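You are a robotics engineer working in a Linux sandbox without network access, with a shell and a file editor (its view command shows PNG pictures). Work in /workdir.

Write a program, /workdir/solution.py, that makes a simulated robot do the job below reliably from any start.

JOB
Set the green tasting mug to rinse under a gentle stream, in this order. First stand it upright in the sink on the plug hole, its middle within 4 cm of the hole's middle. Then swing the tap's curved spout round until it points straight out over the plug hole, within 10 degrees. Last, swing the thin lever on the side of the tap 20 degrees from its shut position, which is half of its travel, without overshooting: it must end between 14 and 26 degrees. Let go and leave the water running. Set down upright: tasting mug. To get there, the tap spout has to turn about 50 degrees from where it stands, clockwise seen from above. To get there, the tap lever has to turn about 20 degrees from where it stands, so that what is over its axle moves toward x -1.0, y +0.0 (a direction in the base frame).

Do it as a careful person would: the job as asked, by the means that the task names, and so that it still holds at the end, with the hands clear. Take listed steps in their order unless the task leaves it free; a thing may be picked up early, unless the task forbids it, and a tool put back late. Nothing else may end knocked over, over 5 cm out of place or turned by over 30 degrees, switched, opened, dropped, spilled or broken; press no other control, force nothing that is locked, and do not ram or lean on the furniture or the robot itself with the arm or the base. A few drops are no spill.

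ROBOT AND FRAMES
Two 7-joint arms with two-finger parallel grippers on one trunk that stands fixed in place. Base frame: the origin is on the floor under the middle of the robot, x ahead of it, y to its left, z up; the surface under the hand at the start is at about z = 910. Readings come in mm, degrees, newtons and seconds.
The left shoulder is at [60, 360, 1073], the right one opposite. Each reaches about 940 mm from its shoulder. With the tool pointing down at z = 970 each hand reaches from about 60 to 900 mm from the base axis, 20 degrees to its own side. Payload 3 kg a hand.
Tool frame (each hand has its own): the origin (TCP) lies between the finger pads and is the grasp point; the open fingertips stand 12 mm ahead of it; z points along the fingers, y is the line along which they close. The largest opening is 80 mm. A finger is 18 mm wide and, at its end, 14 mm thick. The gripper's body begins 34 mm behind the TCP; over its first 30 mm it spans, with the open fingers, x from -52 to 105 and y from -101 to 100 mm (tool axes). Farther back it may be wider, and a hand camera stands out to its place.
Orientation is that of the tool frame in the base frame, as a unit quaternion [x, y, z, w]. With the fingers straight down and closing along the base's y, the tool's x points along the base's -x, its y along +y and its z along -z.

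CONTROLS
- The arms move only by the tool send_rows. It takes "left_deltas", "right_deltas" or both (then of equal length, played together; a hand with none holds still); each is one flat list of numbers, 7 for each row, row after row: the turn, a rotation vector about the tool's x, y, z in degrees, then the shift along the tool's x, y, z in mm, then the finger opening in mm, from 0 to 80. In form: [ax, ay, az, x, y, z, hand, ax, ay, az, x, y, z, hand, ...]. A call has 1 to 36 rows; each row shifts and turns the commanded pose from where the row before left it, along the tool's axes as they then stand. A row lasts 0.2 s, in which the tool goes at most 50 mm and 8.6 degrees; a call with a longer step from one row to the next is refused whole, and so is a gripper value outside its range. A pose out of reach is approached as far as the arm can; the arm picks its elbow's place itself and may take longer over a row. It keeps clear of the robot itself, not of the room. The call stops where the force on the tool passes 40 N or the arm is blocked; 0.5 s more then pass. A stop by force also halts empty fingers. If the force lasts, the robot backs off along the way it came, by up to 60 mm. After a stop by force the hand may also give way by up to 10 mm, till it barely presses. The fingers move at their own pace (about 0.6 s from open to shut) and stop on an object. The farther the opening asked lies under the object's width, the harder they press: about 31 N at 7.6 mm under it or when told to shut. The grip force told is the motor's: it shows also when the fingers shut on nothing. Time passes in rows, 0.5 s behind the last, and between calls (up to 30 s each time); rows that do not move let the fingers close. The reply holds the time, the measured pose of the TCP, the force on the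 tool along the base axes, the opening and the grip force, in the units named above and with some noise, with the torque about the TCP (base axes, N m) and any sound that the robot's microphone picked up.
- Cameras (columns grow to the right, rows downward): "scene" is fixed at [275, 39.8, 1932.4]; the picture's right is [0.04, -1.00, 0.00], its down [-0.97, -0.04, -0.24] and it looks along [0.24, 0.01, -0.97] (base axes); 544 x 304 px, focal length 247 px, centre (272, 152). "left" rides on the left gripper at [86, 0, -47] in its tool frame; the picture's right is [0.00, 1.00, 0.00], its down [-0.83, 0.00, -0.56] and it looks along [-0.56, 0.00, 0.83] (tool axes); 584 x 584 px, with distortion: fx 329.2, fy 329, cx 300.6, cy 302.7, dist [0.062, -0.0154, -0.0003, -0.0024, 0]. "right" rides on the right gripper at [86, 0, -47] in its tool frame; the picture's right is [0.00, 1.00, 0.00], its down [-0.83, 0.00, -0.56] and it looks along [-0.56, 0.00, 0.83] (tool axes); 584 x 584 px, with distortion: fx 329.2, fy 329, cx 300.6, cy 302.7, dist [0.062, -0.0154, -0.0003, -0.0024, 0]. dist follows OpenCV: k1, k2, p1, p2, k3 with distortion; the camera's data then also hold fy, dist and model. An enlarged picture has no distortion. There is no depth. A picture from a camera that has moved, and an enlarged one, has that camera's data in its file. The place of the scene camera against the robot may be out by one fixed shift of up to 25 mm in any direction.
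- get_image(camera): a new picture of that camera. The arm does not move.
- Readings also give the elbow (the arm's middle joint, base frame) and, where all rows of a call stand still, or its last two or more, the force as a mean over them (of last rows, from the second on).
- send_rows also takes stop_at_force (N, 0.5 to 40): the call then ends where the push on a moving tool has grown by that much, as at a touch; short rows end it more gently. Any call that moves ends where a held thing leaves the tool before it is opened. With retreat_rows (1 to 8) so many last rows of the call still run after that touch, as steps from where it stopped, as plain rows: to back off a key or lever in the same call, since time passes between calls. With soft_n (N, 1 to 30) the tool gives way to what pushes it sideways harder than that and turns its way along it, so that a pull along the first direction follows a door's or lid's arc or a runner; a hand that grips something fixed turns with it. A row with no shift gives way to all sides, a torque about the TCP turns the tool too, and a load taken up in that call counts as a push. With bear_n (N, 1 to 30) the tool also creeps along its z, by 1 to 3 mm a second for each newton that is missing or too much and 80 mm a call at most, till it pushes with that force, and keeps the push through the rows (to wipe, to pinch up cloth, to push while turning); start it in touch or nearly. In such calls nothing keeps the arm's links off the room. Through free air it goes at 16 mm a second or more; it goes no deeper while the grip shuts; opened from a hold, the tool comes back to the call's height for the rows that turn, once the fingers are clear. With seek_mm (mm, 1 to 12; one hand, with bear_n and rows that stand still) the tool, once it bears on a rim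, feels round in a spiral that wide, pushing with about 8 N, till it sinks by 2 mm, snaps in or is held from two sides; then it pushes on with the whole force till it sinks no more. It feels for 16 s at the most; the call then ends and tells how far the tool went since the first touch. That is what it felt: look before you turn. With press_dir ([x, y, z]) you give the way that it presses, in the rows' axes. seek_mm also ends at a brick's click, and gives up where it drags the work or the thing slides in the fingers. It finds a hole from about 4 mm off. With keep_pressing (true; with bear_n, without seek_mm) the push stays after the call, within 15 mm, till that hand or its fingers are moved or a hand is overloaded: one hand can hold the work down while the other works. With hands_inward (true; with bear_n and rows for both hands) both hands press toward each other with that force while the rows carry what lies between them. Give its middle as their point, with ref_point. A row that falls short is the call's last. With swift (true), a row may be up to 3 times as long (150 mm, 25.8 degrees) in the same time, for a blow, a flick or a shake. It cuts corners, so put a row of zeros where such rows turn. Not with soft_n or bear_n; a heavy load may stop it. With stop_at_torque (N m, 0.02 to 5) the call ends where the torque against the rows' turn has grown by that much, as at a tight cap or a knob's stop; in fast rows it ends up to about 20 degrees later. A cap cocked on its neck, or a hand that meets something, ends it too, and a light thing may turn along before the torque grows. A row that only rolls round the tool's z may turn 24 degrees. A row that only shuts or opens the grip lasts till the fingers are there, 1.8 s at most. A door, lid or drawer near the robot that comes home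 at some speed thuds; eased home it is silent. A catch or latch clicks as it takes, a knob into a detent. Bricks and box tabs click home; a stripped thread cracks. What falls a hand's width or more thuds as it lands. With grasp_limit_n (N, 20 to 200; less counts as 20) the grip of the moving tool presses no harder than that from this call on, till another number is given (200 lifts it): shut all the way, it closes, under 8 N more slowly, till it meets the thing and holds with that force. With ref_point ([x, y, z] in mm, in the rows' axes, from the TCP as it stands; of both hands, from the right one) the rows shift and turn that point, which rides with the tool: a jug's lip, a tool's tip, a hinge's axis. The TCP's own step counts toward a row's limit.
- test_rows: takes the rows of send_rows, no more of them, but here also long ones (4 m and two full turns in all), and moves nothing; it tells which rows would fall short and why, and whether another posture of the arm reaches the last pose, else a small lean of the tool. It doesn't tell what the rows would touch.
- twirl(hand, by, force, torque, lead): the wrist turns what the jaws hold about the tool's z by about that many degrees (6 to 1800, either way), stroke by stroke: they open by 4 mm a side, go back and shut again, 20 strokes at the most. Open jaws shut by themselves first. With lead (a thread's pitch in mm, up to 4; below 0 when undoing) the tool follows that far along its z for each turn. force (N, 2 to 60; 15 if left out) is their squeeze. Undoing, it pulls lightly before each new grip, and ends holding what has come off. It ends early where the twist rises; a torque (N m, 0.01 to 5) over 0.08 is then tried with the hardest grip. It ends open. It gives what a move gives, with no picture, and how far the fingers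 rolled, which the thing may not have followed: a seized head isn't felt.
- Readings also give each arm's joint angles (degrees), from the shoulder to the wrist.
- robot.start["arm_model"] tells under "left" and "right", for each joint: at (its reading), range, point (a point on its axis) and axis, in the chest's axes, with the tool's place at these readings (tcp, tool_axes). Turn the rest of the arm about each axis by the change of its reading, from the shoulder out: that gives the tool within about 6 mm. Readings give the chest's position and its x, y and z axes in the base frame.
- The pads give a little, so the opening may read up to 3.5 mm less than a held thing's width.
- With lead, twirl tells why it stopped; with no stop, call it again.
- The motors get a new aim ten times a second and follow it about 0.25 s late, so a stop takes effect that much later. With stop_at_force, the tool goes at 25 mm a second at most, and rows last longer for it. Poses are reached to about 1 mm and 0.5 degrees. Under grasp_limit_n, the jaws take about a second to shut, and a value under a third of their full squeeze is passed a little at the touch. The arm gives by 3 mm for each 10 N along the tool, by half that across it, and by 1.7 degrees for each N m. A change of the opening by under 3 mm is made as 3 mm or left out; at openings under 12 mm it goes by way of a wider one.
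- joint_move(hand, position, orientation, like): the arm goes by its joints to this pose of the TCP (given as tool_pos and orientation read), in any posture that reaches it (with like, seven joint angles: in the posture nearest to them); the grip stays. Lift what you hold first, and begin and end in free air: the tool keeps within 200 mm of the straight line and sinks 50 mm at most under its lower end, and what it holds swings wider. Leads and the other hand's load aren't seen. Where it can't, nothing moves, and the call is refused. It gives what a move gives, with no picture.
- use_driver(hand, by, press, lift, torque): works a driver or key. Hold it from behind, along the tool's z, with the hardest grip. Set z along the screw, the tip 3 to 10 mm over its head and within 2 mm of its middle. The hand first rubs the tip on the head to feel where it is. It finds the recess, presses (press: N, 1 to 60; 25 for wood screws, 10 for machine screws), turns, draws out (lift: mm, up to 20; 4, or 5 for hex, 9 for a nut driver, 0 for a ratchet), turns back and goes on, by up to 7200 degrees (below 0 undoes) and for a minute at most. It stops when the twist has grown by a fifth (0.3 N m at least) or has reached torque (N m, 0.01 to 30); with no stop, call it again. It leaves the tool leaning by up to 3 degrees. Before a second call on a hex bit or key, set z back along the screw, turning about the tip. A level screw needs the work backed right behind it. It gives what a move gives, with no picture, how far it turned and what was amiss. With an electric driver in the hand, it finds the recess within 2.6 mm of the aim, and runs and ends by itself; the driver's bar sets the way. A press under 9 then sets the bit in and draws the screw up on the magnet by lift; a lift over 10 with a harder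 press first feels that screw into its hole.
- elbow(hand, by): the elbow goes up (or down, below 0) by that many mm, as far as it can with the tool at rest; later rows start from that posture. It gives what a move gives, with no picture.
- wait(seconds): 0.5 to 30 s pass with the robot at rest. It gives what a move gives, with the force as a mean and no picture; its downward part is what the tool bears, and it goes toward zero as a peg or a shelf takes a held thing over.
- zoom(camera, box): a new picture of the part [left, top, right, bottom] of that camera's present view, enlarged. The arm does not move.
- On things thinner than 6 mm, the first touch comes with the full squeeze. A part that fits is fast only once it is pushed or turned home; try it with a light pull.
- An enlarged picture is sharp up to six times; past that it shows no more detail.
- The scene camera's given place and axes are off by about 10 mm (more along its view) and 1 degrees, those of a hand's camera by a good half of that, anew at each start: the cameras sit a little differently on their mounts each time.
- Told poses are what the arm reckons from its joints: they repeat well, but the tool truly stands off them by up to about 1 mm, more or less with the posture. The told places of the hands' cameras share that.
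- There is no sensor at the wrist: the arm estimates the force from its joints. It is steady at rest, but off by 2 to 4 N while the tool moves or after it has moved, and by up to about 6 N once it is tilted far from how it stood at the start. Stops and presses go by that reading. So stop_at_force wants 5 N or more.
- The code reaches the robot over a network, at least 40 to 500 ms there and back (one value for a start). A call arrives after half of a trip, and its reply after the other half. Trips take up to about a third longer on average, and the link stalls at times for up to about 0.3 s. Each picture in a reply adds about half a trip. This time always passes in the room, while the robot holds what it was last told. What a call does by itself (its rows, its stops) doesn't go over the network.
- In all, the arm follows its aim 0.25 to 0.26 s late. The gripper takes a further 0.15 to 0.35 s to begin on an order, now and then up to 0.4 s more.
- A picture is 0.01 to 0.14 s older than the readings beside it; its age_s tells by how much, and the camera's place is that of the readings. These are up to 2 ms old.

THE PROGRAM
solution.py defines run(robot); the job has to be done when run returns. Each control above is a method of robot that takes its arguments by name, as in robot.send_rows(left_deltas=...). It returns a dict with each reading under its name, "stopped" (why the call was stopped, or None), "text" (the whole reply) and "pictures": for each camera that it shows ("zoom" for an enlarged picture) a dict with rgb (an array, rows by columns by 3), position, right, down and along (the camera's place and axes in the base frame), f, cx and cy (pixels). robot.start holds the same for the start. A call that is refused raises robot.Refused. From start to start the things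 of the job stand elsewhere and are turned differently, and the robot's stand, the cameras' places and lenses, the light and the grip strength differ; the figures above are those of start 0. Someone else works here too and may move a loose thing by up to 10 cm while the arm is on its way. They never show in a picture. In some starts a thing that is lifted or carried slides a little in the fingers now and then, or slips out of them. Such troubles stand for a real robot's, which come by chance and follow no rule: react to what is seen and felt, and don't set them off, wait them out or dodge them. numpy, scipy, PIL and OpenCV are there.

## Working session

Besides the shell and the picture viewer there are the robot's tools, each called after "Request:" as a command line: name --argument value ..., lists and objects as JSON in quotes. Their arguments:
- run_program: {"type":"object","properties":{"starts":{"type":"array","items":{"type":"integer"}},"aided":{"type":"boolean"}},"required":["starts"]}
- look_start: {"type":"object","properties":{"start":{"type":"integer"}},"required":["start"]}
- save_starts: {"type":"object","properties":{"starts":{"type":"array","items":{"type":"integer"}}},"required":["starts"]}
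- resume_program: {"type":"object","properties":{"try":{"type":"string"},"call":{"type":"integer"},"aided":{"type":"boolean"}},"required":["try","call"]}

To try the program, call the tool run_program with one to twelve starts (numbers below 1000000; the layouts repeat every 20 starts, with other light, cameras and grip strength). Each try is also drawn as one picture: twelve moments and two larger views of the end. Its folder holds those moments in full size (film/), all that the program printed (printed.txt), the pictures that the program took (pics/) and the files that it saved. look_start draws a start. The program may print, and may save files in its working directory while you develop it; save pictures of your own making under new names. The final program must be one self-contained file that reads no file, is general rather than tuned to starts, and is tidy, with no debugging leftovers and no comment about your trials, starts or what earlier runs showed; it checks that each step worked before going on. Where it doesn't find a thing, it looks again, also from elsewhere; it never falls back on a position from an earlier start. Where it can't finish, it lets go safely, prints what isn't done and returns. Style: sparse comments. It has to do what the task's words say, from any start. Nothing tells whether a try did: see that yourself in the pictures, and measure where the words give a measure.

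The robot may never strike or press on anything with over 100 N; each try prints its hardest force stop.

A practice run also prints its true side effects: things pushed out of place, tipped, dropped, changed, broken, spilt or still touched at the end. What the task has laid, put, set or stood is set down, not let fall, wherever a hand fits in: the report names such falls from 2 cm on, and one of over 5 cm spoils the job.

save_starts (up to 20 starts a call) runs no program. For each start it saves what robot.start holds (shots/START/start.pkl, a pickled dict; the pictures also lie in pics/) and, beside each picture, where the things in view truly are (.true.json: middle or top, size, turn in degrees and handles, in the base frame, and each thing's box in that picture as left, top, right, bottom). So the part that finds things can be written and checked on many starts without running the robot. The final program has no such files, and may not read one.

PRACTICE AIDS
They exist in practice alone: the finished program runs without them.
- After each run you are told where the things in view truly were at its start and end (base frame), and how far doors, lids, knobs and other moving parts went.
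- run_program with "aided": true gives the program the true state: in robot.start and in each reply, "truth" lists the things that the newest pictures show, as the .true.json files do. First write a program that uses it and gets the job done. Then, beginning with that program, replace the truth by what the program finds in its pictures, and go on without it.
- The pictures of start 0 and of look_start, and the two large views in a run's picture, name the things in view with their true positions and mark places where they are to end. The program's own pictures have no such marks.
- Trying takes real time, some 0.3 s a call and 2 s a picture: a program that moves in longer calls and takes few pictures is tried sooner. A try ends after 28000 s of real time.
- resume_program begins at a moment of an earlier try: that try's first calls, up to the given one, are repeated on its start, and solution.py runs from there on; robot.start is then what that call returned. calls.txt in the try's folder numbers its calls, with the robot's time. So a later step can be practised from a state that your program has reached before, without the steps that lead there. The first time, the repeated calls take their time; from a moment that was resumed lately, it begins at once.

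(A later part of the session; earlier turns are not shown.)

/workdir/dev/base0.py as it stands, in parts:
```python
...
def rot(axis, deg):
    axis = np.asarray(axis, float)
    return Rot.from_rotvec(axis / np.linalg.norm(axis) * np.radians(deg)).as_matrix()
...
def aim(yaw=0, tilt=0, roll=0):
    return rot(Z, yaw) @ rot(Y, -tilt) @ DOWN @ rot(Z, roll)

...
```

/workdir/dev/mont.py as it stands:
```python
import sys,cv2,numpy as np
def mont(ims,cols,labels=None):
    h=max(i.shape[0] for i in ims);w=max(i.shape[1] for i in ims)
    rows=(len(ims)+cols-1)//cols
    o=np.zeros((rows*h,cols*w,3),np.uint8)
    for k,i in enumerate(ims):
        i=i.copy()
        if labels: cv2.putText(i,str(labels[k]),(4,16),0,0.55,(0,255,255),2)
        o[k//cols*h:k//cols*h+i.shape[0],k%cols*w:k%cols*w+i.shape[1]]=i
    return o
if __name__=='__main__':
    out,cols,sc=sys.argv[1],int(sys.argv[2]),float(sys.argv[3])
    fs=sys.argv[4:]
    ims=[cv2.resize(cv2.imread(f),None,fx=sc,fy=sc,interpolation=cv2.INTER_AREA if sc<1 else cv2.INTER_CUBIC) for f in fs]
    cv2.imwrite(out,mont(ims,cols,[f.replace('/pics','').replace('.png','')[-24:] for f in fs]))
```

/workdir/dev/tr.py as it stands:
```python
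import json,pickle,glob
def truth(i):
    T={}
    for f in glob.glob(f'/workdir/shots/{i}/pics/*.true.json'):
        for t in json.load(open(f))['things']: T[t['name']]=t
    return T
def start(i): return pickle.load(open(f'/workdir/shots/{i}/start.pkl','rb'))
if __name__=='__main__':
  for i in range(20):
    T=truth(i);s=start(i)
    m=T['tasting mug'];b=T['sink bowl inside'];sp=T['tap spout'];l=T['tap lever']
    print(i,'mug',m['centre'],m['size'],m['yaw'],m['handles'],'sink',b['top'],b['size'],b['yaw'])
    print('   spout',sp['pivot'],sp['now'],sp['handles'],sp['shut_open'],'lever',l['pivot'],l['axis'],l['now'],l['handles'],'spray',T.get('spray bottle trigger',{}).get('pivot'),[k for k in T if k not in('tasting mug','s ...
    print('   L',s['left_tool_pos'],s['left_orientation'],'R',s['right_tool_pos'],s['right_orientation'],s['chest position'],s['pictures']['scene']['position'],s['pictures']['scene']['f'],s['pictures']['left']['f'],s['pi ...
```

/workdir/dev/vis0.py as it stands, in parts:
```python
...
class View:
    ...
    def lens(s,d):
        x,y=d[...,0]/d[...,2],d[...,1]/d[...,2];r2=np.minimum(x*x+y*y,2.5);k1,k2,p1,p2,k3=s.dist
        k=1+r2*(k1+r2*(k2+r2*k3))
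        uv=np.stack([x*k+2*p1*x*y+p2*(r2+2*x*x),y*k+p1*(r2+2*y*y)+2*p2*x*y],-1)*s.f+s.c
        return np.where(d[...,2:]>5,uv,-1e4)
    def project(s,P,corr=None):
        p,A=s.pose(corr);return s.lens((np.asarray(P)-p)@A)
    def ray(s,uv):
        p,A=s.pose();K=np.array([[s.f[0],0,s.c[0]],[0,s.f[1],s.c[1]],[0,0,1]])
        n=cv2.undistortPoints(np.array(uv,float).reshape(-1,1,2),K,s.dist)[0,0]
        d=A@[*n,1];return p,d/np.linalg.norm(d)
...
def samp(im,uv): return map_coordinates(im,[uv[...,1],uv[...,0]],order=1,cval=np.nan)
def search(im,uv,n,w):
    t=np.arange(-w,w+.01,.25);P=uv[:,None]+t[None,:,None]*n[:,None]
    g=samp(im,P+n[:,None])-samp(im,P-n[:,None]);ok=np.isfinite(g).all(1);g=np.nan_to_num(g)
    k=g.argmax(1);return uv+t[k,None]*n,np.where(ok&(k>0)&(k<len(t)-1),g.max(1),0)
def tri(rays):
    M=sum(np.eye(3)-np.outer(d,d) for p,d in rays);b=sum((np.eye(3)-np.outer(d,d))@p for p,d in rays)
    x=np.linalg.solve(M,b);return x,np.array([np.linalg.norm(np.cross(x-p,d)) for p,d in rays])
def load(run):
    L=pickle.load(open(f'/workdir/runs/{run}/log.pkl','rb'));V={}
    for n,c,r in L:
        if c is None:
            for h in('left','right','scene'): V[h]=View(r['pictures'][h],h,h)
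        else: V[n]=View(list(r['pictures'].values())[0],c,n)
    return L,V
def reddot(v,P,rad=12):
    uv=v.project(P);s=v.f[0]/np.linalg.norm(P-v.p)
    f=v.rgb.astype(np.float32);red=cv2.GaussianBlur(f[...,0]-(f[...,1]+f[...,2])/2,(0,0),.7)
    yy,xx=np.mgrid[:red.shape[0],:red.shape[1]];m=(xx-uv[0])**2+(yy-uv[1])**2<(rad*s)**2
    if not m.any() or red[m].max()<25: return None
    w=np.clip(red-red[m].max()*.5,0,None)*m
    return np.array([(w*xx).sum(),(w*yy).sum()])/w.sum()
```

```bash
cd /workdir/dev && cat > c3.py <<'E'
from vis0 import *
from tr import truth,start
from mont import mont
from scipy.sparse import lil_matrix
MP=np.array([85.75,0,-47.65]);MA=Rot.from_euler('xyz',[-34.2,0,90],degrees=True).as_matrix()
def unit(a): return a/np.maximum(np.linalg.norm(a,axis=-1,keepdims=True),1e-9)
# g: pad xn,xf,yo,zb,zt,yk ; ring ro,ri,dz ; rim front,back,half,z ; dot(3)
g0=np.array([8.75,-8.75,47.6,-6.3,12.2,46.5, 30.7,20.2,1.2, -206,160,228,171, 188.3,-57.5,220.5, 40])
def pad(g):
    xn,xf,yo,zb,zt,yk=g[:6];yi=g[16]
    S=[((xn,yo,zb),(xn,yo,zt-2)),((xn,yo-1,zt),(xn,yi,zt)),((xf,yi,0),(xf,yi,zb)),((xf,yi,zb),(xf,yo,zb)),((xf,yo,zb),(xn,yk,zb))]
    t=np.linspace(.15,.85,5)[:,None];P=np.concatenate([np.array(a)*(1-t)+np.array(b)*t for a,b in S]);T=np.concatenate([unit(np.array(b)-a)+0*t for a,b in S])
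    m=[1,-1,1];return np.r_[P*m,P],np.r_[T*m,-T]
a=np.radians(np.arange(0,360,15));U=np.stack([np.cos(a),np.sin(a),0*a],1);UT=np.cross(Z,U)
def sink(g):
    ro,ri,dz,xf,xb,h,z=g[6:13];t=np.linspace(0,1,10)[:,None]
    S=[((xb,-h+60,z),(xb,h-60,z)),((xb-60,h,z),(xf+60,h,z)),((xf,h-60,z),(xf,-h+60,z)),((xf+60,-h,z),(xb-60,-h,z))]
    P=np.concatenate([np.array(a)*(1-t)+np.array(b)*t for a,b in S]);T=np.concatenate([unit(np.array(b)-a)+0*t for a,b in S])
    return np.r_[ro*U,ri*U+dz*Z,P],-np.r_[UT,-UT,T]
def normals(f,P,T):
    uv=f(P);t=unit(f(P+.2*T)-uv);return uv,np.stack([t[:,1],-t[:,0]],1)
def padproj(v,P,c): return v.lens((P-v.MP-c[...,:3]@MA.T)@MA@Rot.from_rotvec(c.reshape(-1,6)[0,3:],degrees=True).as_matrix())
def coarse(v):
    P,T=pad(g0);G=np.stack(np.meshgrid(*[np.arange(-w,w+1,s) for w,s in((15,1.5),(15,1.5),(28,2))]),-1).reshape(-1,1,3);G=np.concatenate([G,G*0],-1)
    n=normals(lambda P:padproj(v,P,np.zeros(6)),P,T)[1];uv=padproj(v,P,G)
    sc=np.clip(np.nan_to_num(samp(v.log,uv+5*n)-samp(v.log,uv-5*n)),-.5,.5).mean(1);k=sc.argmax();return G[k,0],sc[k]
cams=[]
L,V=load('003_start0')
for i in range(20):
    s=start(i);T=truth(i);o=np.array(T['sink bowl inside']['top'])+[30,0,2]
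    for h in('left','right'):
        v=View(s['pictures'][h],h,f'{i}{h}');v.MP=Rot.from_quat(s[h+'_orientation']).as_matrix().T@(v.p-s[h+'_tool_pos'])
        c,sc=coarse(v);vs=[v]
        if i==0: vs+=[w for k,w in V.items() if w.side==h and k!=h]
        cams.append(dict(v=v,vs=vs,c=c,sc=sc,o=o))
g=g0.copy()
for it,w in enumerate((6,4,3,2.5)):
    for C in cams:
        v,c=C['v'],C['c'];uv,n=normals(lambda P:padproj(v,P,c),*pad(g));e,s=search(v.grey,uv,n,w);C['pad']=(e,n,s>6);C['obs']=[]
        for u in C['vs']:
            P,T=sink(g);uv,n=normals(lambda P:u.project(P,c),P+C['o'],T);e,s=search(u.grey,uv,n,w)
            ok=(s>6)&(uv[:,1]<410)&(u.f[0]<400);ok[48:]&=s[48:]>15
            C['obs'].append((e,n,ok*np.r_[np.ones(48)*.7,np.ones(40)*.3],reddot(u,g[13:16]+C['o'])))
    def rc(C,c,g):
        e,n,k=C['pad'];o=[((padproj(C['v'],pad(g)[0],c)-e)*n).sum(1)*k*.5]
        P=sink(g)[0]+C['o']
        for u,(e,n,k,d) in zip(C['vs'],C['obs']):
            o.append(((u.project(P,c)-e)*n).sum(1)*k)
            if d is not None:o.append((u.project(g[13:16]+C['o'],c)-d)*329/u.f[0]*2)
        o.append(c[3:]*.6);return np.concatenate(o)
    sg=np.array([.3,.3,1,.3,.3,2,5,5,5,10,10,10,5,2,2,2,.2])
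    def res(x): return np.concatenate([rc(C,x[17+6*k:23+6*k],x[:17]) for k,C in enumerate(cams)]+[(x[:17]-g0)/sg*.5])
    x=np.r_[g,np.concatenate([C['c'] for C in cams])]
    S=lil_matrix((len(res(x)),len(x)));S[:,:17]=1;r0=0
    for k,C in enumerate(cams): n=len(rc(C,C['c'],g));S[r0:r0+n,17+6*k:23+6*k]=1;r0+=n
    s=least_squares(res,x,jac_sparsity=S,loss='soft_l1',f_scale=.3,x_scale='jac',max_nfev=25);g=s.x[:17]
    for k,C in enumerate(cams):C['c']=s.x[17+6*k:23+6*k]
    print(s.cost,g)
for C in cams: r=rc(C,C['c'],g);print(C['v'].name,round(C['sc'],2),C['c'],np.sqrt((r[:50]**2).mean()).round(2)*2,(np.sqrt((r[50:98]**2).mean())/.7).round(2),np.median(r[98:138].reshape(4,10),1)/.3)
A=np.array([C['c'] for C in cams]);print(A.mean(0),A.std(0))
pickle.dump((g,{C['v'].name:C['c'] for C in cams}),open('cal.pkl','wb'))
E
time python3 c3.py
```

```text
238.63458354265012 [   9.69   -9.06   48.45   -6.6    11.92   48.3    30.75   19.99    2.61 -214.38  156.4   231.17  166.35  187.53  -58.01  222.54   39.94]
181.72733035547603 [   9.64   -9.05   48.4    -6.63   12.12   48.37   30.94   20.39    2.67 -214.86  156.55  231.27  166.1   187.59  -57.99  222.49   39.86]
147.31062787712324 [   9.71   -8.9    48.22   -6.6    12.23   48.19   30.85   20.39    2.43 -214.75  156.51  231.25  165.93  187.64  -57.97  222.24   39.71]
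129.64603719175147 [   9.78   -8.86   48.29   -6.64   12.28   48.26   30.79   20.39    2.27 -214.7   156.43  231.28  165.98  187.68  -58.02  222.16   39.77]
0left 0.39 [-4.91 -2.22 -3.6   0.46 -0.03 -0.18] 0.46 0.34 [0.08 0.26 0.4  0.49]
0right 0.33 [ 1.21  1.36 10.89  0.52 -0.1   0.19] 0.52 0.33 [ 0.02  0.    0.02 -0.41]
1left 0.41 [-6.64  4.29 -7.   -0.56  0.27  0.01] 0.8 0.3 [-0.25  0.55 -1.7  -0.02]
1right 0.4 [-8.32 -2.85 -5.37 -0.72  0.38  0.41] 0.42 0.72 [ 0.01  0.    0.   -0.02]
2left 0.34 [ 4.34  0.1  13.98 -0.2  -0.59  0.48] 0.46 0.28 [0.03 0.52 0.64 0.26]
2right 0.39 [ 4.28 -7.43 -2.6  -0.67  0.28 -0.23] 0.44 0.55 [-0.23  0.    0.   -0.6 ]
3left 0.39 [ 1.15  3.18 -1.77 -0.03  0.61 -0.39] 0.42 0.33 [ 0.07 -0.05 -2.25  0.46]
3right 0.38 [-2.89  2.5   4.    0.27  0.11  0.1 ] 0.44 0.65 [-0.11  0.    0.   -0.13]
4left 0.35 [ 1.4   0.48  0.42 -0.14  0.68 -1.14] 0.54 0.43 [ 0.05  0.03 -1.97  0.24]
4right 0.33 [-7.1   2.62  7.69 -0.13  0.23  0.01] 0.5 0.78 [-0.1   0.    0.   -0.02]
5left 0.35 [-2.22 -5.6   4.77 -0.34  0.15  0.25] 0.36 0.28 [-0.03  0.5   0.   -0.22]
5right 0.35 [-0.15  2.57 -4.2   0.37  0.32 -0.36] 0.48 0.59 [ 0.    0.    0.   -0.13]
6left 0.39 [  8.59  -0.92 -21.25   0.64  -0.13   0.31] 0.48 0.28 [ 0.15  0.22 -1.79  0.28]
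6right 0.38 [ 1.53  1.31  4.63 -0.67  0.16 -1.01] 0.52 0.43 [-0.01  0.    0.   -0.5 ]
7left 0.38 [ 5.5  -1.12 -3.89  0.41 -0.2  -0.15] 0.44 0.41 [-0.48  0.48  0.    0.04]
7right 0.37 [-4.41  4.17  4.24  0.15 -0.11 -0.61] 0.42 0.38 [ 0.    0.    0.04 -0.28]
8left 0.36 [ 1.94 -1.11 -0.59  0.54  0.38  0.36] 0.44 0.3 [-0.21  0.52 -0.99 -0.02]
8right 0.34 [-0.08  2.04 13.61  0.19  0.21 -0.2 ] 0.52 0.51 [ 0.    0.    0.   -0.28]
9left 0.36 [-2.47  0.4   0.6   0.26  0.46  0.19] 0.52 0.28 [0.23 0.37 0.   0.  ]
9right 0.37 [ 1.71  4.46  8.94  0.25  0.36 -0.42] 0.54 0.64 [-0.14  0.    0.   -0.49]
10left 0.34 [-2.25  0.26  4.06 -0.24 -0.18 -0.12] 0.4 0.48 [ 0.09 -0.99  0.11 -0.01]
10right 0.39 [ 2.86 -1.31 -0.36  0.32  0.45  0.33] 0.46 0.22 [ 0.33  0.    0.   -0.49]
11left 0.35 [ 2.39  1.81 -1.46 -0.36 -0.19 -0.2 ] 0.42 0.26 [ 0.01  0.63  0.04 -0.25]
11right 0.38 [-5.22  8.9   3.7  -0.17 -0.32 -0.07] 0.44 0.38 [ 0.22  0.    0.07 -0.51]
12left 0.36 [ 1.58  6.27  2.27  0.25 -0.31  0.24] 0.36 0.33 [ 0.21  0.37  0.   -0.23]
12right 0.36 [-3.82 -4.77  4.57  0.4   0.16 -0.11] 0.5 0.58 [ 0.1   0.    0.   -0.41]
13left 0.36 [-0.37 -1.51  4.03 -0.19 -0.51 -0.2 ] 0.56 0.33 [-0.16  0.35  0.   -0.17]
13right 0.35 [-0.81  5.52  1.75  0.34  0.34  0.36] 0.4 0.45 [ 0.22  0.    0.   -0.27]
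14left 0.38 [-8.67  1.97 -6.76 -0.16  0.73 -0.04] 0.54 0.38 [0.1  0.72 1.07 0.54]
14right 0.4 [ 1.75 -0.52  0.2   0.1  -0.26 -0.23] 0.42 0.43 [-0.02  0.    0.   -0.29]
15left 0.36 [ 1.63  3.61  6.33 -0.06  0.1  -0.34] 0.46 0.27 [ 0.02  0.77  0.52 -0.  ]
15right 0.38 [ 0.92  0.48  5.95  0.25  0.42 -0.31] 0.5 0.6 [ 0.22  0.    0.   -0.78]
16left 0.38 [-2.2   1.39  2.6   0.26 -0.31  0.72] 0.42 0.41 [ 0.33 -1.4   0.14 -0.09]
16right 0.4 [ 1.77  0.43  0.55 -0.24 -0.18 -0.04] 0.34 0.38 [-0.04  0.    0.    0.23]
17left 0.34 [-3.22  8.07  9.74 -0.32 -0.64 -0.05] 0.42 0.3 [-0.04 -1.37  0.23 -0.25]
17right 0.4 [ 2.09  4.27  0.36  0.29 -0.12 -0.1 ] 0.74 0.33 [-0.11  0.    0.   -0.35]
18left 0.37 [ 1.95  0.13 10.62  0.24 -0.44  0.17] 0.4 0.38 [0.23 0.49 0.   0.04]
18right 0.39 [  2.19  -1.55 -10.7   -0.29  -0.14  -0.81] 0.4 0.27 [ 0.23  0.    0.   -0.27]
19left 0.35 [-1.62  0.67  3.21  0.19 -0.7  -0.29] 0.5 0.32 [-0.22  0.25 -2.2   0.52]
19right 0.36 [-5.88  5.57 -0.56  0.03  0.07 -0.12] 0.32 0.53 [-0.    0.    0.   -0.25]
[-0.56  1.2   1.59  0.03  0.04 -0.09] [3.82 3.37 6.6  0.35 0.36 0.38]
real	0m24.266s
user	0m23.483s
sys	0m0.799s
```

```bash
cd /workdir/dev && cat > c4.py <<'E'
from vis0 import *
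from tr import truth,start
from mont import mont
L,V=load('003_start0');g,cal=pickle.load(open('cal.pkl','rb'))
for v in V.values():
    if v.side!='scene':v.corr=cal['0'+v.side]
def SV(i,h):
    v=View(start(i)['pictures'][h],h);v.corr=cal[f'{i}{h}'];return v
def rect(v,o,ex,ey,x0,x1,y0,y1,step,px=560):
    s=px/max(x1-x0,y1-y0);xx,yy=np.meshgrid(x0+np.arange(int((x1-x0)*s))/s,y1-np.arange(int((y1-y0)*s))/s)
    uv=v.project(np.array(o)+xx[...,None]*ex+yy[...,None]*ey).astype(np.float32)
    im=cv2.remap(v.rgb[...,::-1].copy(),uv[...,0],uv[...,1],cv2.INTER_CUBIC)
    for x in range(-(-x0//step)*step,x1,step):
        u=int((x-x0)*s);cv2.putText(im,str(x),(u-10,30),0,.33,(0,255,255))
        for y in range(-(-y0//step)*step,y1,step): cv2.circle(im,(u,int((y1-y)*s)),1,(0,0,255),-1)
    for y in range(-(-y0//step)*step,y1,step):cv2.putText(im,str(y),(0,int((y1-y)*s)+4),0,.35,(0,255,255))
    return im
if __name__=='__main__':
  d=rot(Z,50)@-X
  ims=[rect(V['L2'],(828,250,0),d,Z,-60,260,1000,1320,20),rect(V['L3z'],(828,250,0),-Y,Z,-40,120,910,1070,10),
   rect(SV(2,'right'),(647,-318,0),rot(Z,69)@X,Z,-60,100,880,1040,10),rect(V['R1'],(362,-91,1005),X,Y,-60,90,-75,75,10),
   rect(V['right'],(788,-137,0),Y,Z,-160,160,890,1210,20),rect(V['right'],(0,0,910),X,Y,400,1000,-600,0,50)]
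  cv2.imwrite('a.png',mont(ims,3))
  print('rack corner',tri([V['R4'].ray((1405-1168,1431-1168)),V['right'].ray((43,228))]))
  print('rack far corner',tri([V['R4'].ray((1553-1168,1560-1168)),V['right'].ray((98,417))]))
E
python3 c4.py
```

```text
rack corner (array([ 650.05, -516.  ,  781.97]), array([13.8, 13.8]))
rack far corner (array([ 892.5 , -389.13,  998.42]), array([0.71, 0.71]))
```

View /workdir/dev/a.png

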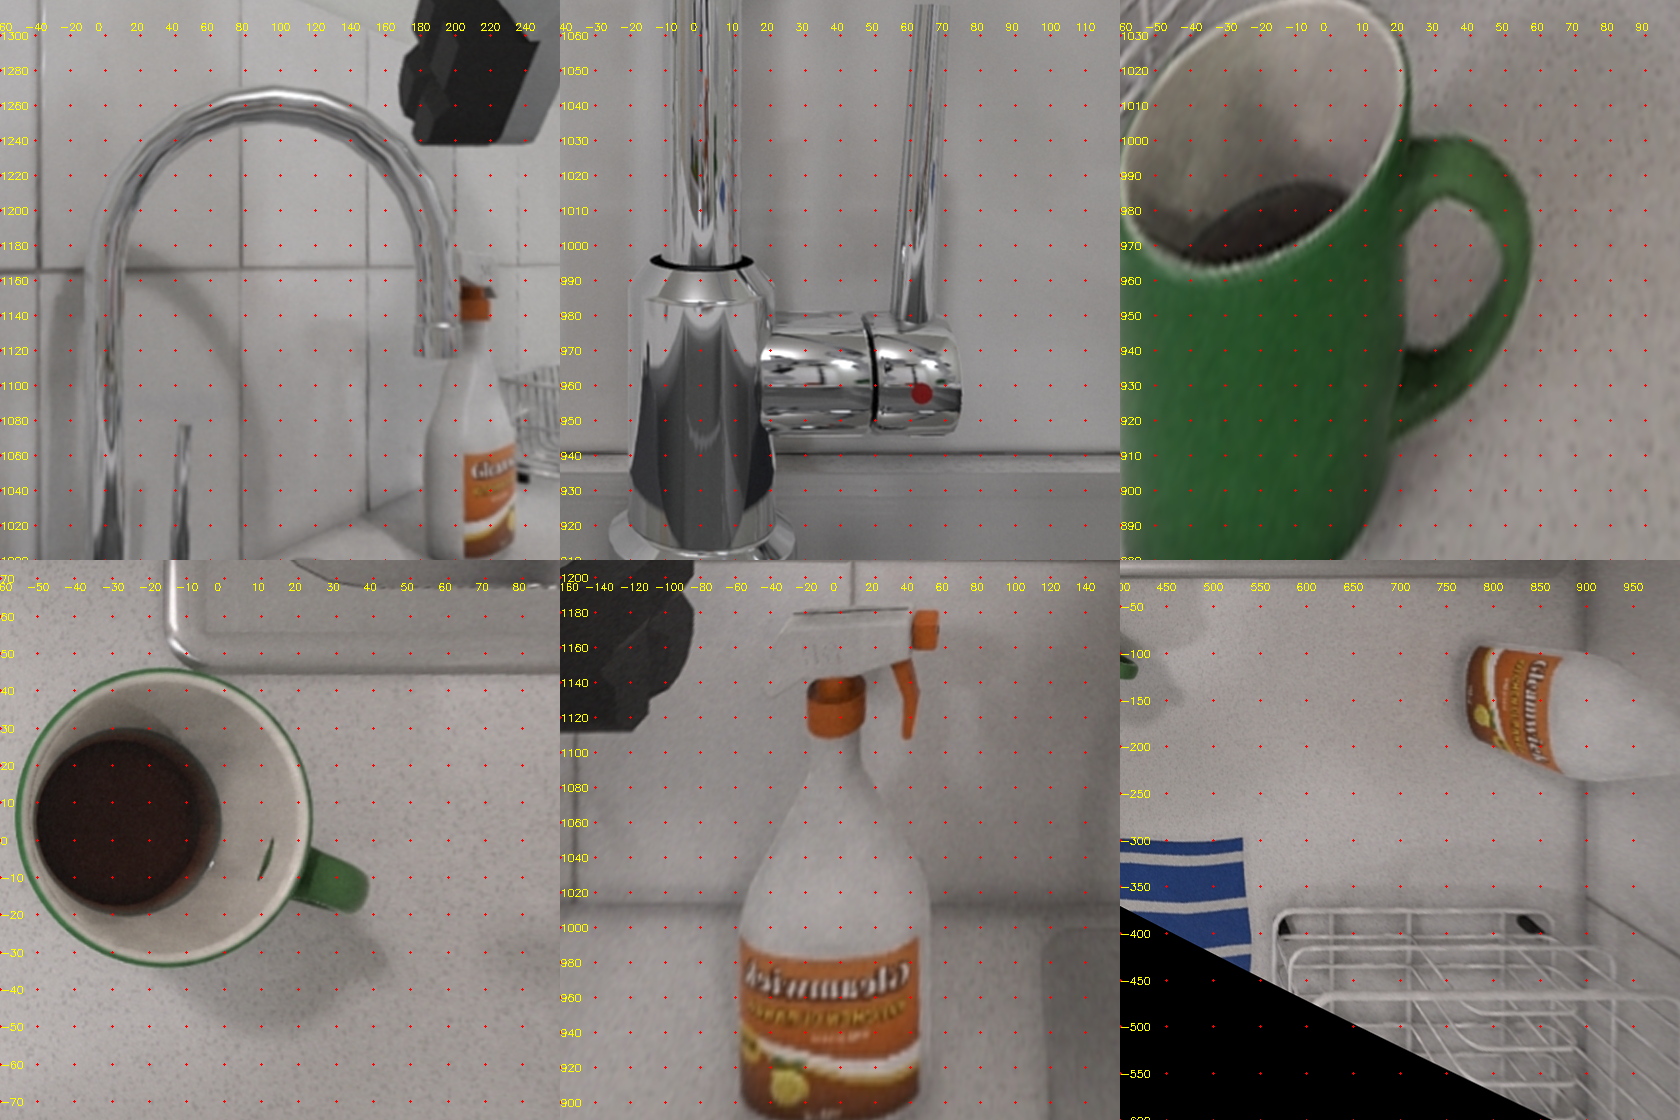

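```bash
cd /workdir/dev && cat > kin.py <<'E'
from vis0 import *
from tr import start,truth
def rv(a,t):
    K=np.array([[0,-a[2],a[1]],[a[2],0,-a[0]],[-a[1],a[0],0]]);return np.eye(3)+np.sin(t)*K+(1-np.cos(t))*K@K
class Kin:
    def __init__(s,side,st=None):
        st=st or start(0);m=st['arm_model'][side];s.side=side
        s.q0=np.array(m['at']);s.lim=np.array(m['range']);o=np.array([0,0,1073.])
        s.P=np.array(m['point'])+o;s.A=np.array(m['axis']);s.A/=np.linalg.norm(s.A,axis=1)[:,None];s.t=np.array(m['tcp'])+o;s.R=np.array(m['tool_axes']).T
    def fk(s,q):
        R=np.eye(3);t=np.zeros(3);P=[];A=[]
        for p,a,d in zip(s.P,s.A,np.radians(q-s.q0)):
            P.append(R@p+t);A.append(R@a);Q=rv(a,d);t=t+R@(p-Q@p);R=R@Q
        return R@s.t+t,R@s.R,np.array(P),np.array(A)
    def jac(s,q):
        p,R,P,A=s.fk(q);return p,R,np.r_[np.cross(A,p-P).T/1000,A.T*.3]
    def ik(s,q,p1,R1,n=25):
        q=np.array(q,float)
        for _ in range(n):
            p,R,J=s.jac(q);e=np.r_[(p1-p)/1000,Rot.from_matrix(R1@R.T).as_rotvec()*.3]
            if np.linalg.norm(e)<2e-4:break
            d=J.T@np.linalg.solve(J@J.T+1e-4*np.eye(6),e);d*=min(1,.2/np.abs(d).max())
            q=np.clip(q+np.degrees(d),*s.lim.T)
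        return q,np.linalg.norm(e)*1000
    def path(s,q,p1,R1,n=8):
        p,R=s.fk(q)[:2];w=Rot.from_matrix(R1@R.T).as_rotvec()
        for k in np.arange(1,n+1)/n:q,e=s.ik(q,p+(p1-p)*k,Rot.from_rotvec(w*k).as_matrix()@R)
        return q,e
    def swivel(s,q,deg):
        p,R,P,A=s.fk(q);ax=P[4]-P[0]
        def ang(q):
            Q=s.fk(q)[2];a=Q[4]-Q[0];a/=np.linalg.norm(a);e=Q[3]-Q[0];u=Z-a*a[2];return np.degrees(np.arctan2(e@np.cross(a,u),e@u))
        for _ in range(80):
            a=ang(q)
            if abs(a-deg)<1:break
            n=np.linalg.svd(s.jac(q)[2])[2][-1];g=ang(q+n)-a;q,e=s.ik(q+n*np.clip((deg-a)/g,-8,8),p,R)
        return q,ang(q)
    def spheres(s,q):
        p,R,P,A=s.fk(q);W=P[4];b=A[5]*(-1 if s.side=='left' else 1);f=A[4]*np.sign(A[4]@(W-P[3]));t=R[:,2];P7=p-207*t
        S=[(W+b*k,r) for k,r in((-5,52),(35,55),(78,54))]+[(W+b*y-f*z,r) for y,z,r in((90,50,38),(88,80,36),(84,110,35),(75,140,36),(45,180,48),(0,215,58),(0,260,58),(0,310,60))]+[(P[3]+A[3]*k,60) for k in(-55,0,55)]
        S+=[(P7+t*k,47) for k in(-38,0,35,65)]+[((P7+W)/2,52)]
        S+=[(p+R@[x,y,z],r) for y in np.linspace(-82,82,9) for x,z,r in((0,-54,21),(0,-80,24))]+[(p+R@[0,y,-90],32) for y in(-35,0,35)]+[(p+R@[-36,y,-52],17) for y in(-8,8)]+[(p+R@[86,y,-58],24) for y in(-6,6)]+[(p+R@[55,0,-65],15)]
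        return np.array([c for c,r in S]),np.array([r for c,r in S])
if __name__=='__main__':
    import re
    from mont import mont
    K={h:Kin(h) for h in('left','right')};q={h:K[h].q0 for h in K}
    for l in open('../runs/003_start0/printed.txt'):
        m=re.match(r'(left|right) t \S+ (\[.*?\]) (\[.*?\]).*op \S+ \S+ (\[.*?\])',l)
        if m:
            h=m[1];p=np.array(eval(m[2]));R=Rot.from_quat(eval(m[3])).as_matrix();qt=np.array(eval(m[4]))
            print(h,K[h].fk(qt)[0]-p,qt,K[h].path(q[h],p,R)[0]-qt);q[h]=qt
    L,V=load('003_start0');ims=[]
    for v,qs in[(V['Sz'],dict(left=[-2.5,-0.7,5.6,133.9,-48.2,3.1,50.7],right=K['right'].q0))]+[(View(start(i)['pictures']['scene'],'scene'),{h:start(i)[h+'_joint angles'] for h in K}) for i in(0,16,3)]:
        im=cv2.resize(v.rgb[...,::-1],None,fx=1.5,fy=1.5,interpolation=cv2.INTER_CUBIC);m=np.zeros(im.shape[:2],np.uint8)
        for h in K:
            for c,r in zip(*K[h].spheres(np.array(qs[h]))): cv2.circle(m,tuple((v.project(c)*1.5).astype(int)),int(1.5*r*v.f[0]/((c-v.p)@v.A[:,2])),1,-1)
        cv2.drawContours(im,cv2.findContours(m,cv2.RETR_LIST,1)[0],-1,(0,0,255));ims.append(im)
    cv2.imwrite('a.png',mont(ims,2))
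E
python3 kin.py
```

```text
left [ 0.43  0.02 -0.41] [  0.6 -25.   11.4 121.7   1.8  68.3  11.4] [-0.1  -0.11  0.07  0.04  0.09  0.   -0.11]
left [0.53 0.28 0.04] [ -0.6 -35.4  14.5 147.6  -1.4  27.7  15.2] [ 0.   -0.1   0.05  0.07  0.02  0.02  0.  ]
left [ 0.14  0.62 -0.5 ] [ 41.8 -25.7 -51.1 127.5  23.7  44.6 -69.9] [ 0.4  -0.38 -0.19  0.15 -0.54 -0.32  0.44]
left [0.24 0.2  0.12] [ -2.5  -0.7   5.6 133.9 -48.2   3.1  50.7] [-0.88 -0.03  0.9   0.   -0.23  0.06  0.23]
left [0.15 0.16 0.33] [ 2.8 10.9  3.1 97.4  1.4 91.5  5.4] [ 0.16  0.09 -0.15 -0.08  0.02  0.14 -0.01]
left [ 0.07  0.66 -0.64] [  3.6 -10.8   2.8 111.9   0.6  78.9 -73.8] [-0.41 -0.07  0.44  0.    0.09 -0.04  0.01]
left [0.01 0.03 0.22] [-13.8 -26.8   3.6 111.8   1.8  95.  -10.4] [ 2.13  0.11 -1.54 -0.03 -0.66  0.06  0.67]
right [-0.13  0.13 -0.12] [ 30.1 -12.1   2.7 111.3  11.1  97.7  32.5] [ 0.63 -0.01 -0.61  0.   -0.04 -0.03  0.07]
right [ 0.01 -0.18 -0.27] [ 30.6 -19.    6.2 132.9   8.4  74.4  33.4] [ 0.45  0.   -0.41 -0.02 -0.08 -0.01  0.06]
right [-0.01  0.02  0.33] [ 30.7  -6.2  -3.3 109.4  11.2  48.3 -23.1] [ 1.27 -0.   -1.22  0.04 -0.16 -0.05  0.14]
right [-0.29 -0.63 -0.06] [ 25.7  39.2  -1.2  39.2  15.9  88.6 -48.5] [ 0.46  0.13 -1.01 -0.19  0.78  0.07 -0.17]
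right [-0.24  0.02  0.36] [ 27.4 -19.4  -8.7 114.1 -11.6  80.   60.6] [-0.96  0.09  0.76  0.01  0.33 -0.08 -0.14]
```

View /workdir/dev/a.png

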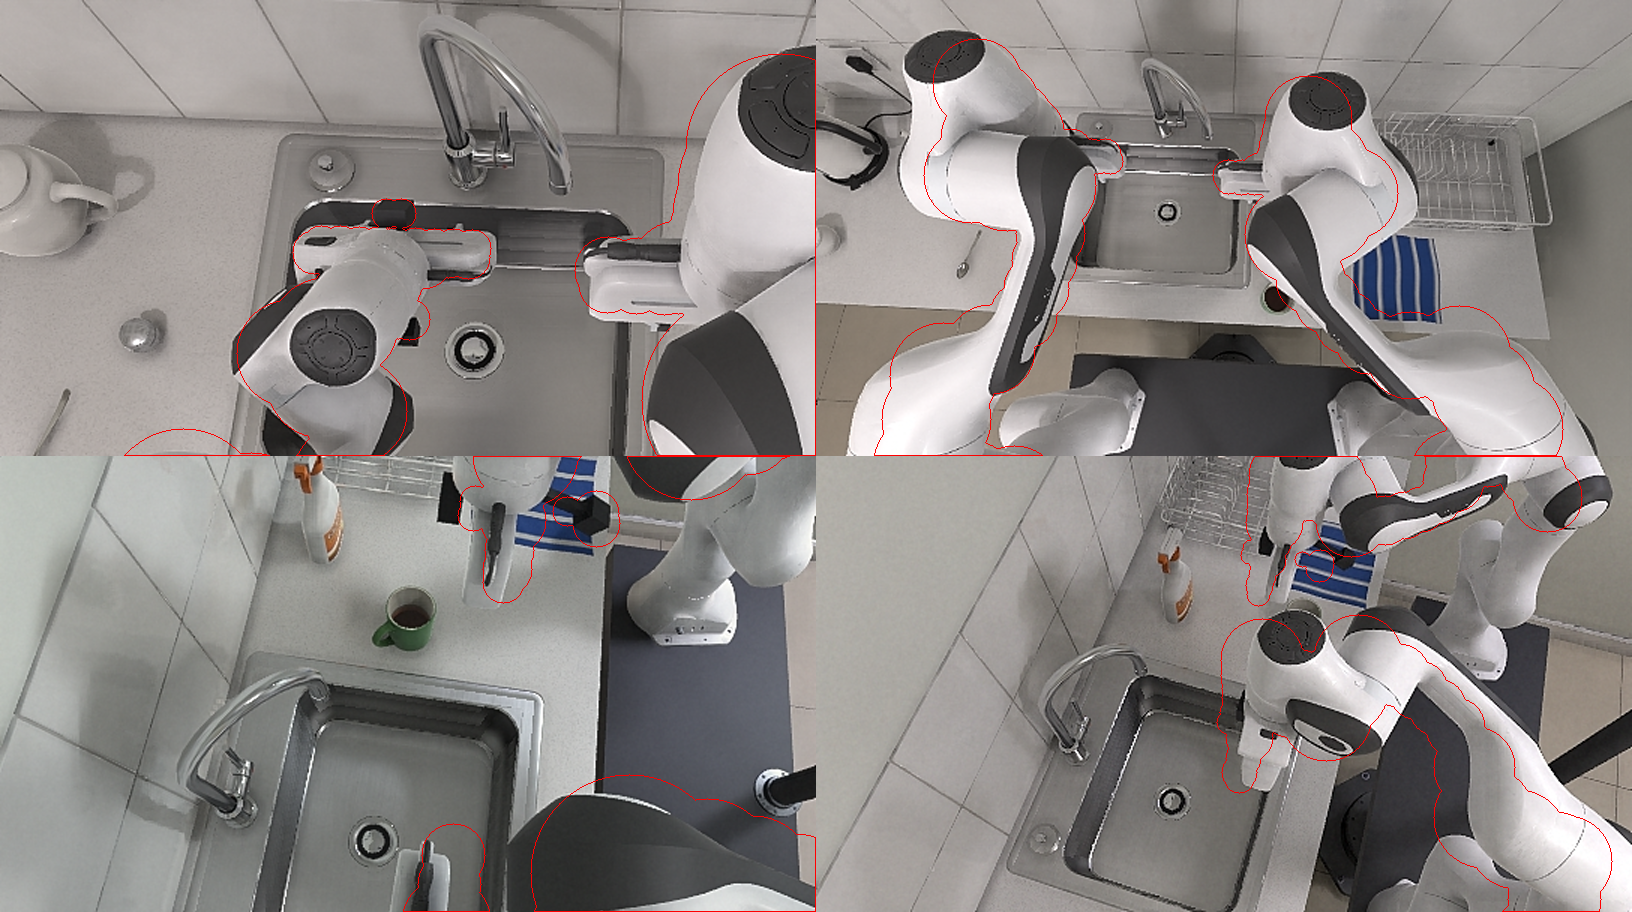

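```bash
cd /workdir/dev && sed -i 's/((-5,52),(35,55)/((-15,52),(35,55)/' kin.py && cat > lev.py <<'E'
from kin import *
def spout_pts(piv,ang):
    d=rot(Z,ang)@-X;a=np.radians(np.arange(0,181,6))
    S=[(0,z) for z in np.arange(910,1166,10)]+list(zip(95-95*np.cos(a),1166+95*np.sin(a)))+[(190,z) for z in(1156,1146,1136,1124)]
    return np.array([[piv[0],piv[1],0]+r*d+z*Z for r,z in S]),np.array([21 if z<995 else 11 for r,z in S])
def clear(K,q,piv,ang=0):
    C,r=K.spheres(q);S,sr=spout_pts(piv,ang)
    D=(np.linalg.norm(C[:,None]-S,axis=2)-sr).min(1)-r
    n=S[-1];st=(np.sqrt(((C[:,:2]-n[:2])**2).sum(1)+np.maximum(C[:,2]-n[2],0)**2)-r).min()
    wall=(piv[0]+69-C[:,0]-r).min()
    ins=np.maximum(np.minimum(183-abs(C[:,0]-piv[0]+235),228-abs(C[:,1]-piv[1])),0)
    ctr=(np.hypot(ins,np.maximum(C[:,2]-913,0))-r).min()
    return np.array([D[:19].min(),D[19:].min(),st,wall,ctr])
ROD=np.array([0,-.078,1.]);ROD/=np.linalg.norm(ROD)
def lever_pose(piv,ang,yaw,tilt,h=88,flip=0):
    t=aim(yaw,tilt)[:,2];y=np.cross(ROD,t);y/=np.linalg.norm(y);R=np.stack([np.cross(y,t),y,t],1)@rot(Z,flip)
    return np.array([piv[0],piv[1],962])+rot(-Y,ang)@[0,-57-.078*h,h],R
if __name__=='__main__':
  K=Kin('left')
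  for piv in[(778,250),(828,250),(778,150),(828,150),(878,200)]:
    out=[]
    for yaw in(-10,0,10,20,30,40):
        for tilt in(20,30,40,50,60,70,80):
            p,R=lever_pose(piv,0,yaw,tilt);q0,e=K.path(K.q0,p,R)
            if e>1:continue
            for sw in(None,-40,0,30,60):
                q,a=(q0,999) if sw is None else K.swivel(q0,sw)
                q,e=K.ik(q,p,R)
                q2,e2=K.ik(q,*lever_pose(piv,22,yaw,tilt))
                if max(e,e2)>1:continue
                c=np.minimum(clear(K,q,piv),clear(K,q2,piv));out.append((min(c[0],c[1]*2,c[3],c[4],c[2]+20),yaw,tilt,round(a),c.round(),q.round()))
    out.sort(key=lambda o:-o[0]);print(piv)
    for o in out[:6]+[o for o in out if o[3]==999][:5]:print('  ',*o[1:])
E
time python3 lev.py
```

```text
(778, 250)
   20 60 60 [56. 34. 44. 67. 74.] [ 80.  64. -74. 106.  58.   9.   6.]
   20 50 60 [49. 27. 53. 64. 92.] [ 80.  63. -77. 104.  58.  22.   3.]
   30 50 60 [51. 38. 47. 47. 90.] [ 79.  62. -77. 102.  39.  26.  27.]
   30 40 60 [ 51.  30.  55.  43. 108.] [ 77.  61. -78.  97.  45.  39.  19.]
   30 60 59 [40. 38. 40. 50. 72.] [ 80.  62. -76. 107.  22.  14.  44.]
   30 30 60 [ 46.  20.  67.  40. 126.] [ 73.  60. -79.  92.  49.  51.  14.]
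   40 60 999 [41. 43. 45. 33. 69.] [  6.  28.  19.  96. -83.  58. 107.]
   40 50 999 [25. 41. 48. 31. 87.] [  7.  27.  16.  94. -69.  54.  97.]
   40 40 999 [ 10.  36.  52.  27. 105.] [  8.  27.  14.  92. -54.  52.  85.]
   30 60 999 [ 8. 38. 23. 50. 72.] [  4.  25.  18. 101. -88.  47. 106.]
   30 50 999 [-1. 38. 28. 47. 90.] [  6.  24.  14.  99. -71.  43.  92.]
(828, 250)
   20 60 60 [49. 34. 44. 67. 74.] [ 71.  66. -71.  95.  51.  11.  13.]
   30 50 60 [47. 38. 47. 47. 90.] [ 69.  64. -73.  90.  36.  29.  30.]
   30 40 60 [ 46.  30.  55.  43. 108.] [ 66.  63. -74.  84.  43.  42.  22.]
   20 50 59 [42. 27. 53. 64. 92.] [ 70.  64. -73.  92.  52.  24.   8.]
   30 60 60 [40. 38. 40. 51. 72.] [ 71.  65. -73.  95.  22.  18.  44.]
   30 30 60 [ 41.  20.  67.  40. 126.] [ 62.  62. -74.  77.  47.  55.  17.]
   40 70 999 [51. 48. 44. 36. 53.] [ 10.  36.  16.  86. -93.  62. 111.]
   40 60 999 [43. 43. 45. 33. 69.] [ 11.  35.  13.  84. -79.  56. 102.]
   40 50 999 [27. 41. 48. 31. 87.] [ 11.  35.  11.  82. -65.  54.  91.]
   30 70 999 [16. 42. 27. 53. 55.] [  8.  33.  15.  91. -99.  50. 112.]
   40 40 999 [ 13.  36.  52.  27. 105.] [ 11.  36.  10.  78. -51.  54.  79.]
(778, 150)
   40 80 30 [61. 57. 44. 37. 38.] [ 65.  46. -44.  87. -65.  52. 115.]
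   40 80 60 [66. 57. 44. 37. 38.] [ 80.  65. -72.  90. -31.  37. 101.]
   40 80 -40 [52. 57. 44. 37. 38.] [  -5.   51.   55.   88. -122.   95.  113.]
   40 70 -39 [51. 48. 44. 36. 53.] [  -6.   49.   56.   86. -112.   89.  110.]
   40 70 60 [56. 49. 44. 36. 53.] [ 80.  65. -73.  90. -14.  35.  85.]
   40 70 0 [51. 49. 44. 36. 53.] [ 32.  35.   0.  85. -81.  65. 112.]
   40 70 999 [50. 48. 44. 36. 53.] [ 15.  38.  23.  85. -92.  74. 112.]
   40 60 999 [42. 43. 45. 33. 69.] [ 16.  36.  20.  84. -80.  68. 105.]
   40 50 999 [25. 41. 48. 31. 87.] [ 16.  35.  18.  82. -67.  64.  97.]
   30 70 999 [15. 42. 26. 53. 55.] [ 12.  33.  23.  92. -98.  63. 113.]
   30 60 999 [ 9. 38. 24. 50. 72.] [ 13.  32.  19.  90. -84.  56. 104.]
(828, 150)
   40 80 59 [65. 57. 44. 37. 38.] [ 70.  68. -68.  77. -29.  40.  97.]
   40 80 -40 [65. 57. 44. 37. 38.] [   1.   57.   50.   74. -123.   90.  108.]
   40 80 30 [64. 57. 44. 37. 38.] [ 55.  52. -39.  74. -63.  53. 110.]
   40 80 999 [62. 57. 44. 37. 38.] [  19.   47.   19.   73. -101.   76.  113.]
   40 80 0 [62. 57. 44. 37. 38.] [ 31.  46.   0.  73. -90.  69. 113.]
   40 70 60 [57. 48. 44. 36. 53.] [ 69.  68. -69.  76. -12.  39.  83.]
   40 80 999 [62. 57. 44. 37. 38.] [  19.   47.   19.   73. -101.   76.  113.]
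   40 70 999 [53. 48. 44. 36. 53.] [ 19.  45.  16.  71. -89.  70. 107.]
   40 60 999 [42. 43. 45. 33. 69.] [ 20.  44.  14.  69. -77.  66.  99.]
   40 50 999 [27. 41. 48. 30. 87.] [ 20.  45.  13.  66. -64.  64.  90.]
   30 70 999 [17. 42. 28. 53. 55.] [ 16.  40.  16.  80. -94.  59. 107.]
(878, 200)
   40 80 -1 [64. 57. 44. 37. 38.] [ 25.  51.   1.  65. -92.  64. 110.]
   40 80 30 [66. 57. 44. 37. 38.] [ 46.  56. -37.  66. -63.  49. 107.]
   40 80 60 [65. 57. 44. 37. 38.] [ 59.  70. -67.  69. -28.  37.  95.]
   40 80 -40 [67. 57. 44. 37. 38.] [  -1.   60.   48.   66. -125.   82.  105.]
   40 80 999 [64. 57. 44. 37. 38.] [  18.   51.   13.   65. -100.   68.  109.]
   10 70 60 [36. 28. 29. 86. 58.] [ 61.  72. -65.  80.  57.   0.   5.]
   40 80 999 [64. 57. 44. 37. 38.] [  18.   51.   13.   65. -100.   68.  109.]
   40 70 999 [56. 49. 44. 36. 53.] [ 18.  50.  10.  63. -86.  63. 102.]
   40 60 999 [43. 43. 45. 33. 69.] [ 19.  50.   8.  60. -73.  60.  93.]
   40 50 999 [29. 41. 48. 30. 87.] [ 18.  51.   8.  56. -59.  61.  82.]
   30 80 999 [28. 49. 31. 54. 39.] [  15.   46.   12.   73. -106.   57.  113.]
real	0m41.586s
user	0m41.071s
sys	0m0.098s
```

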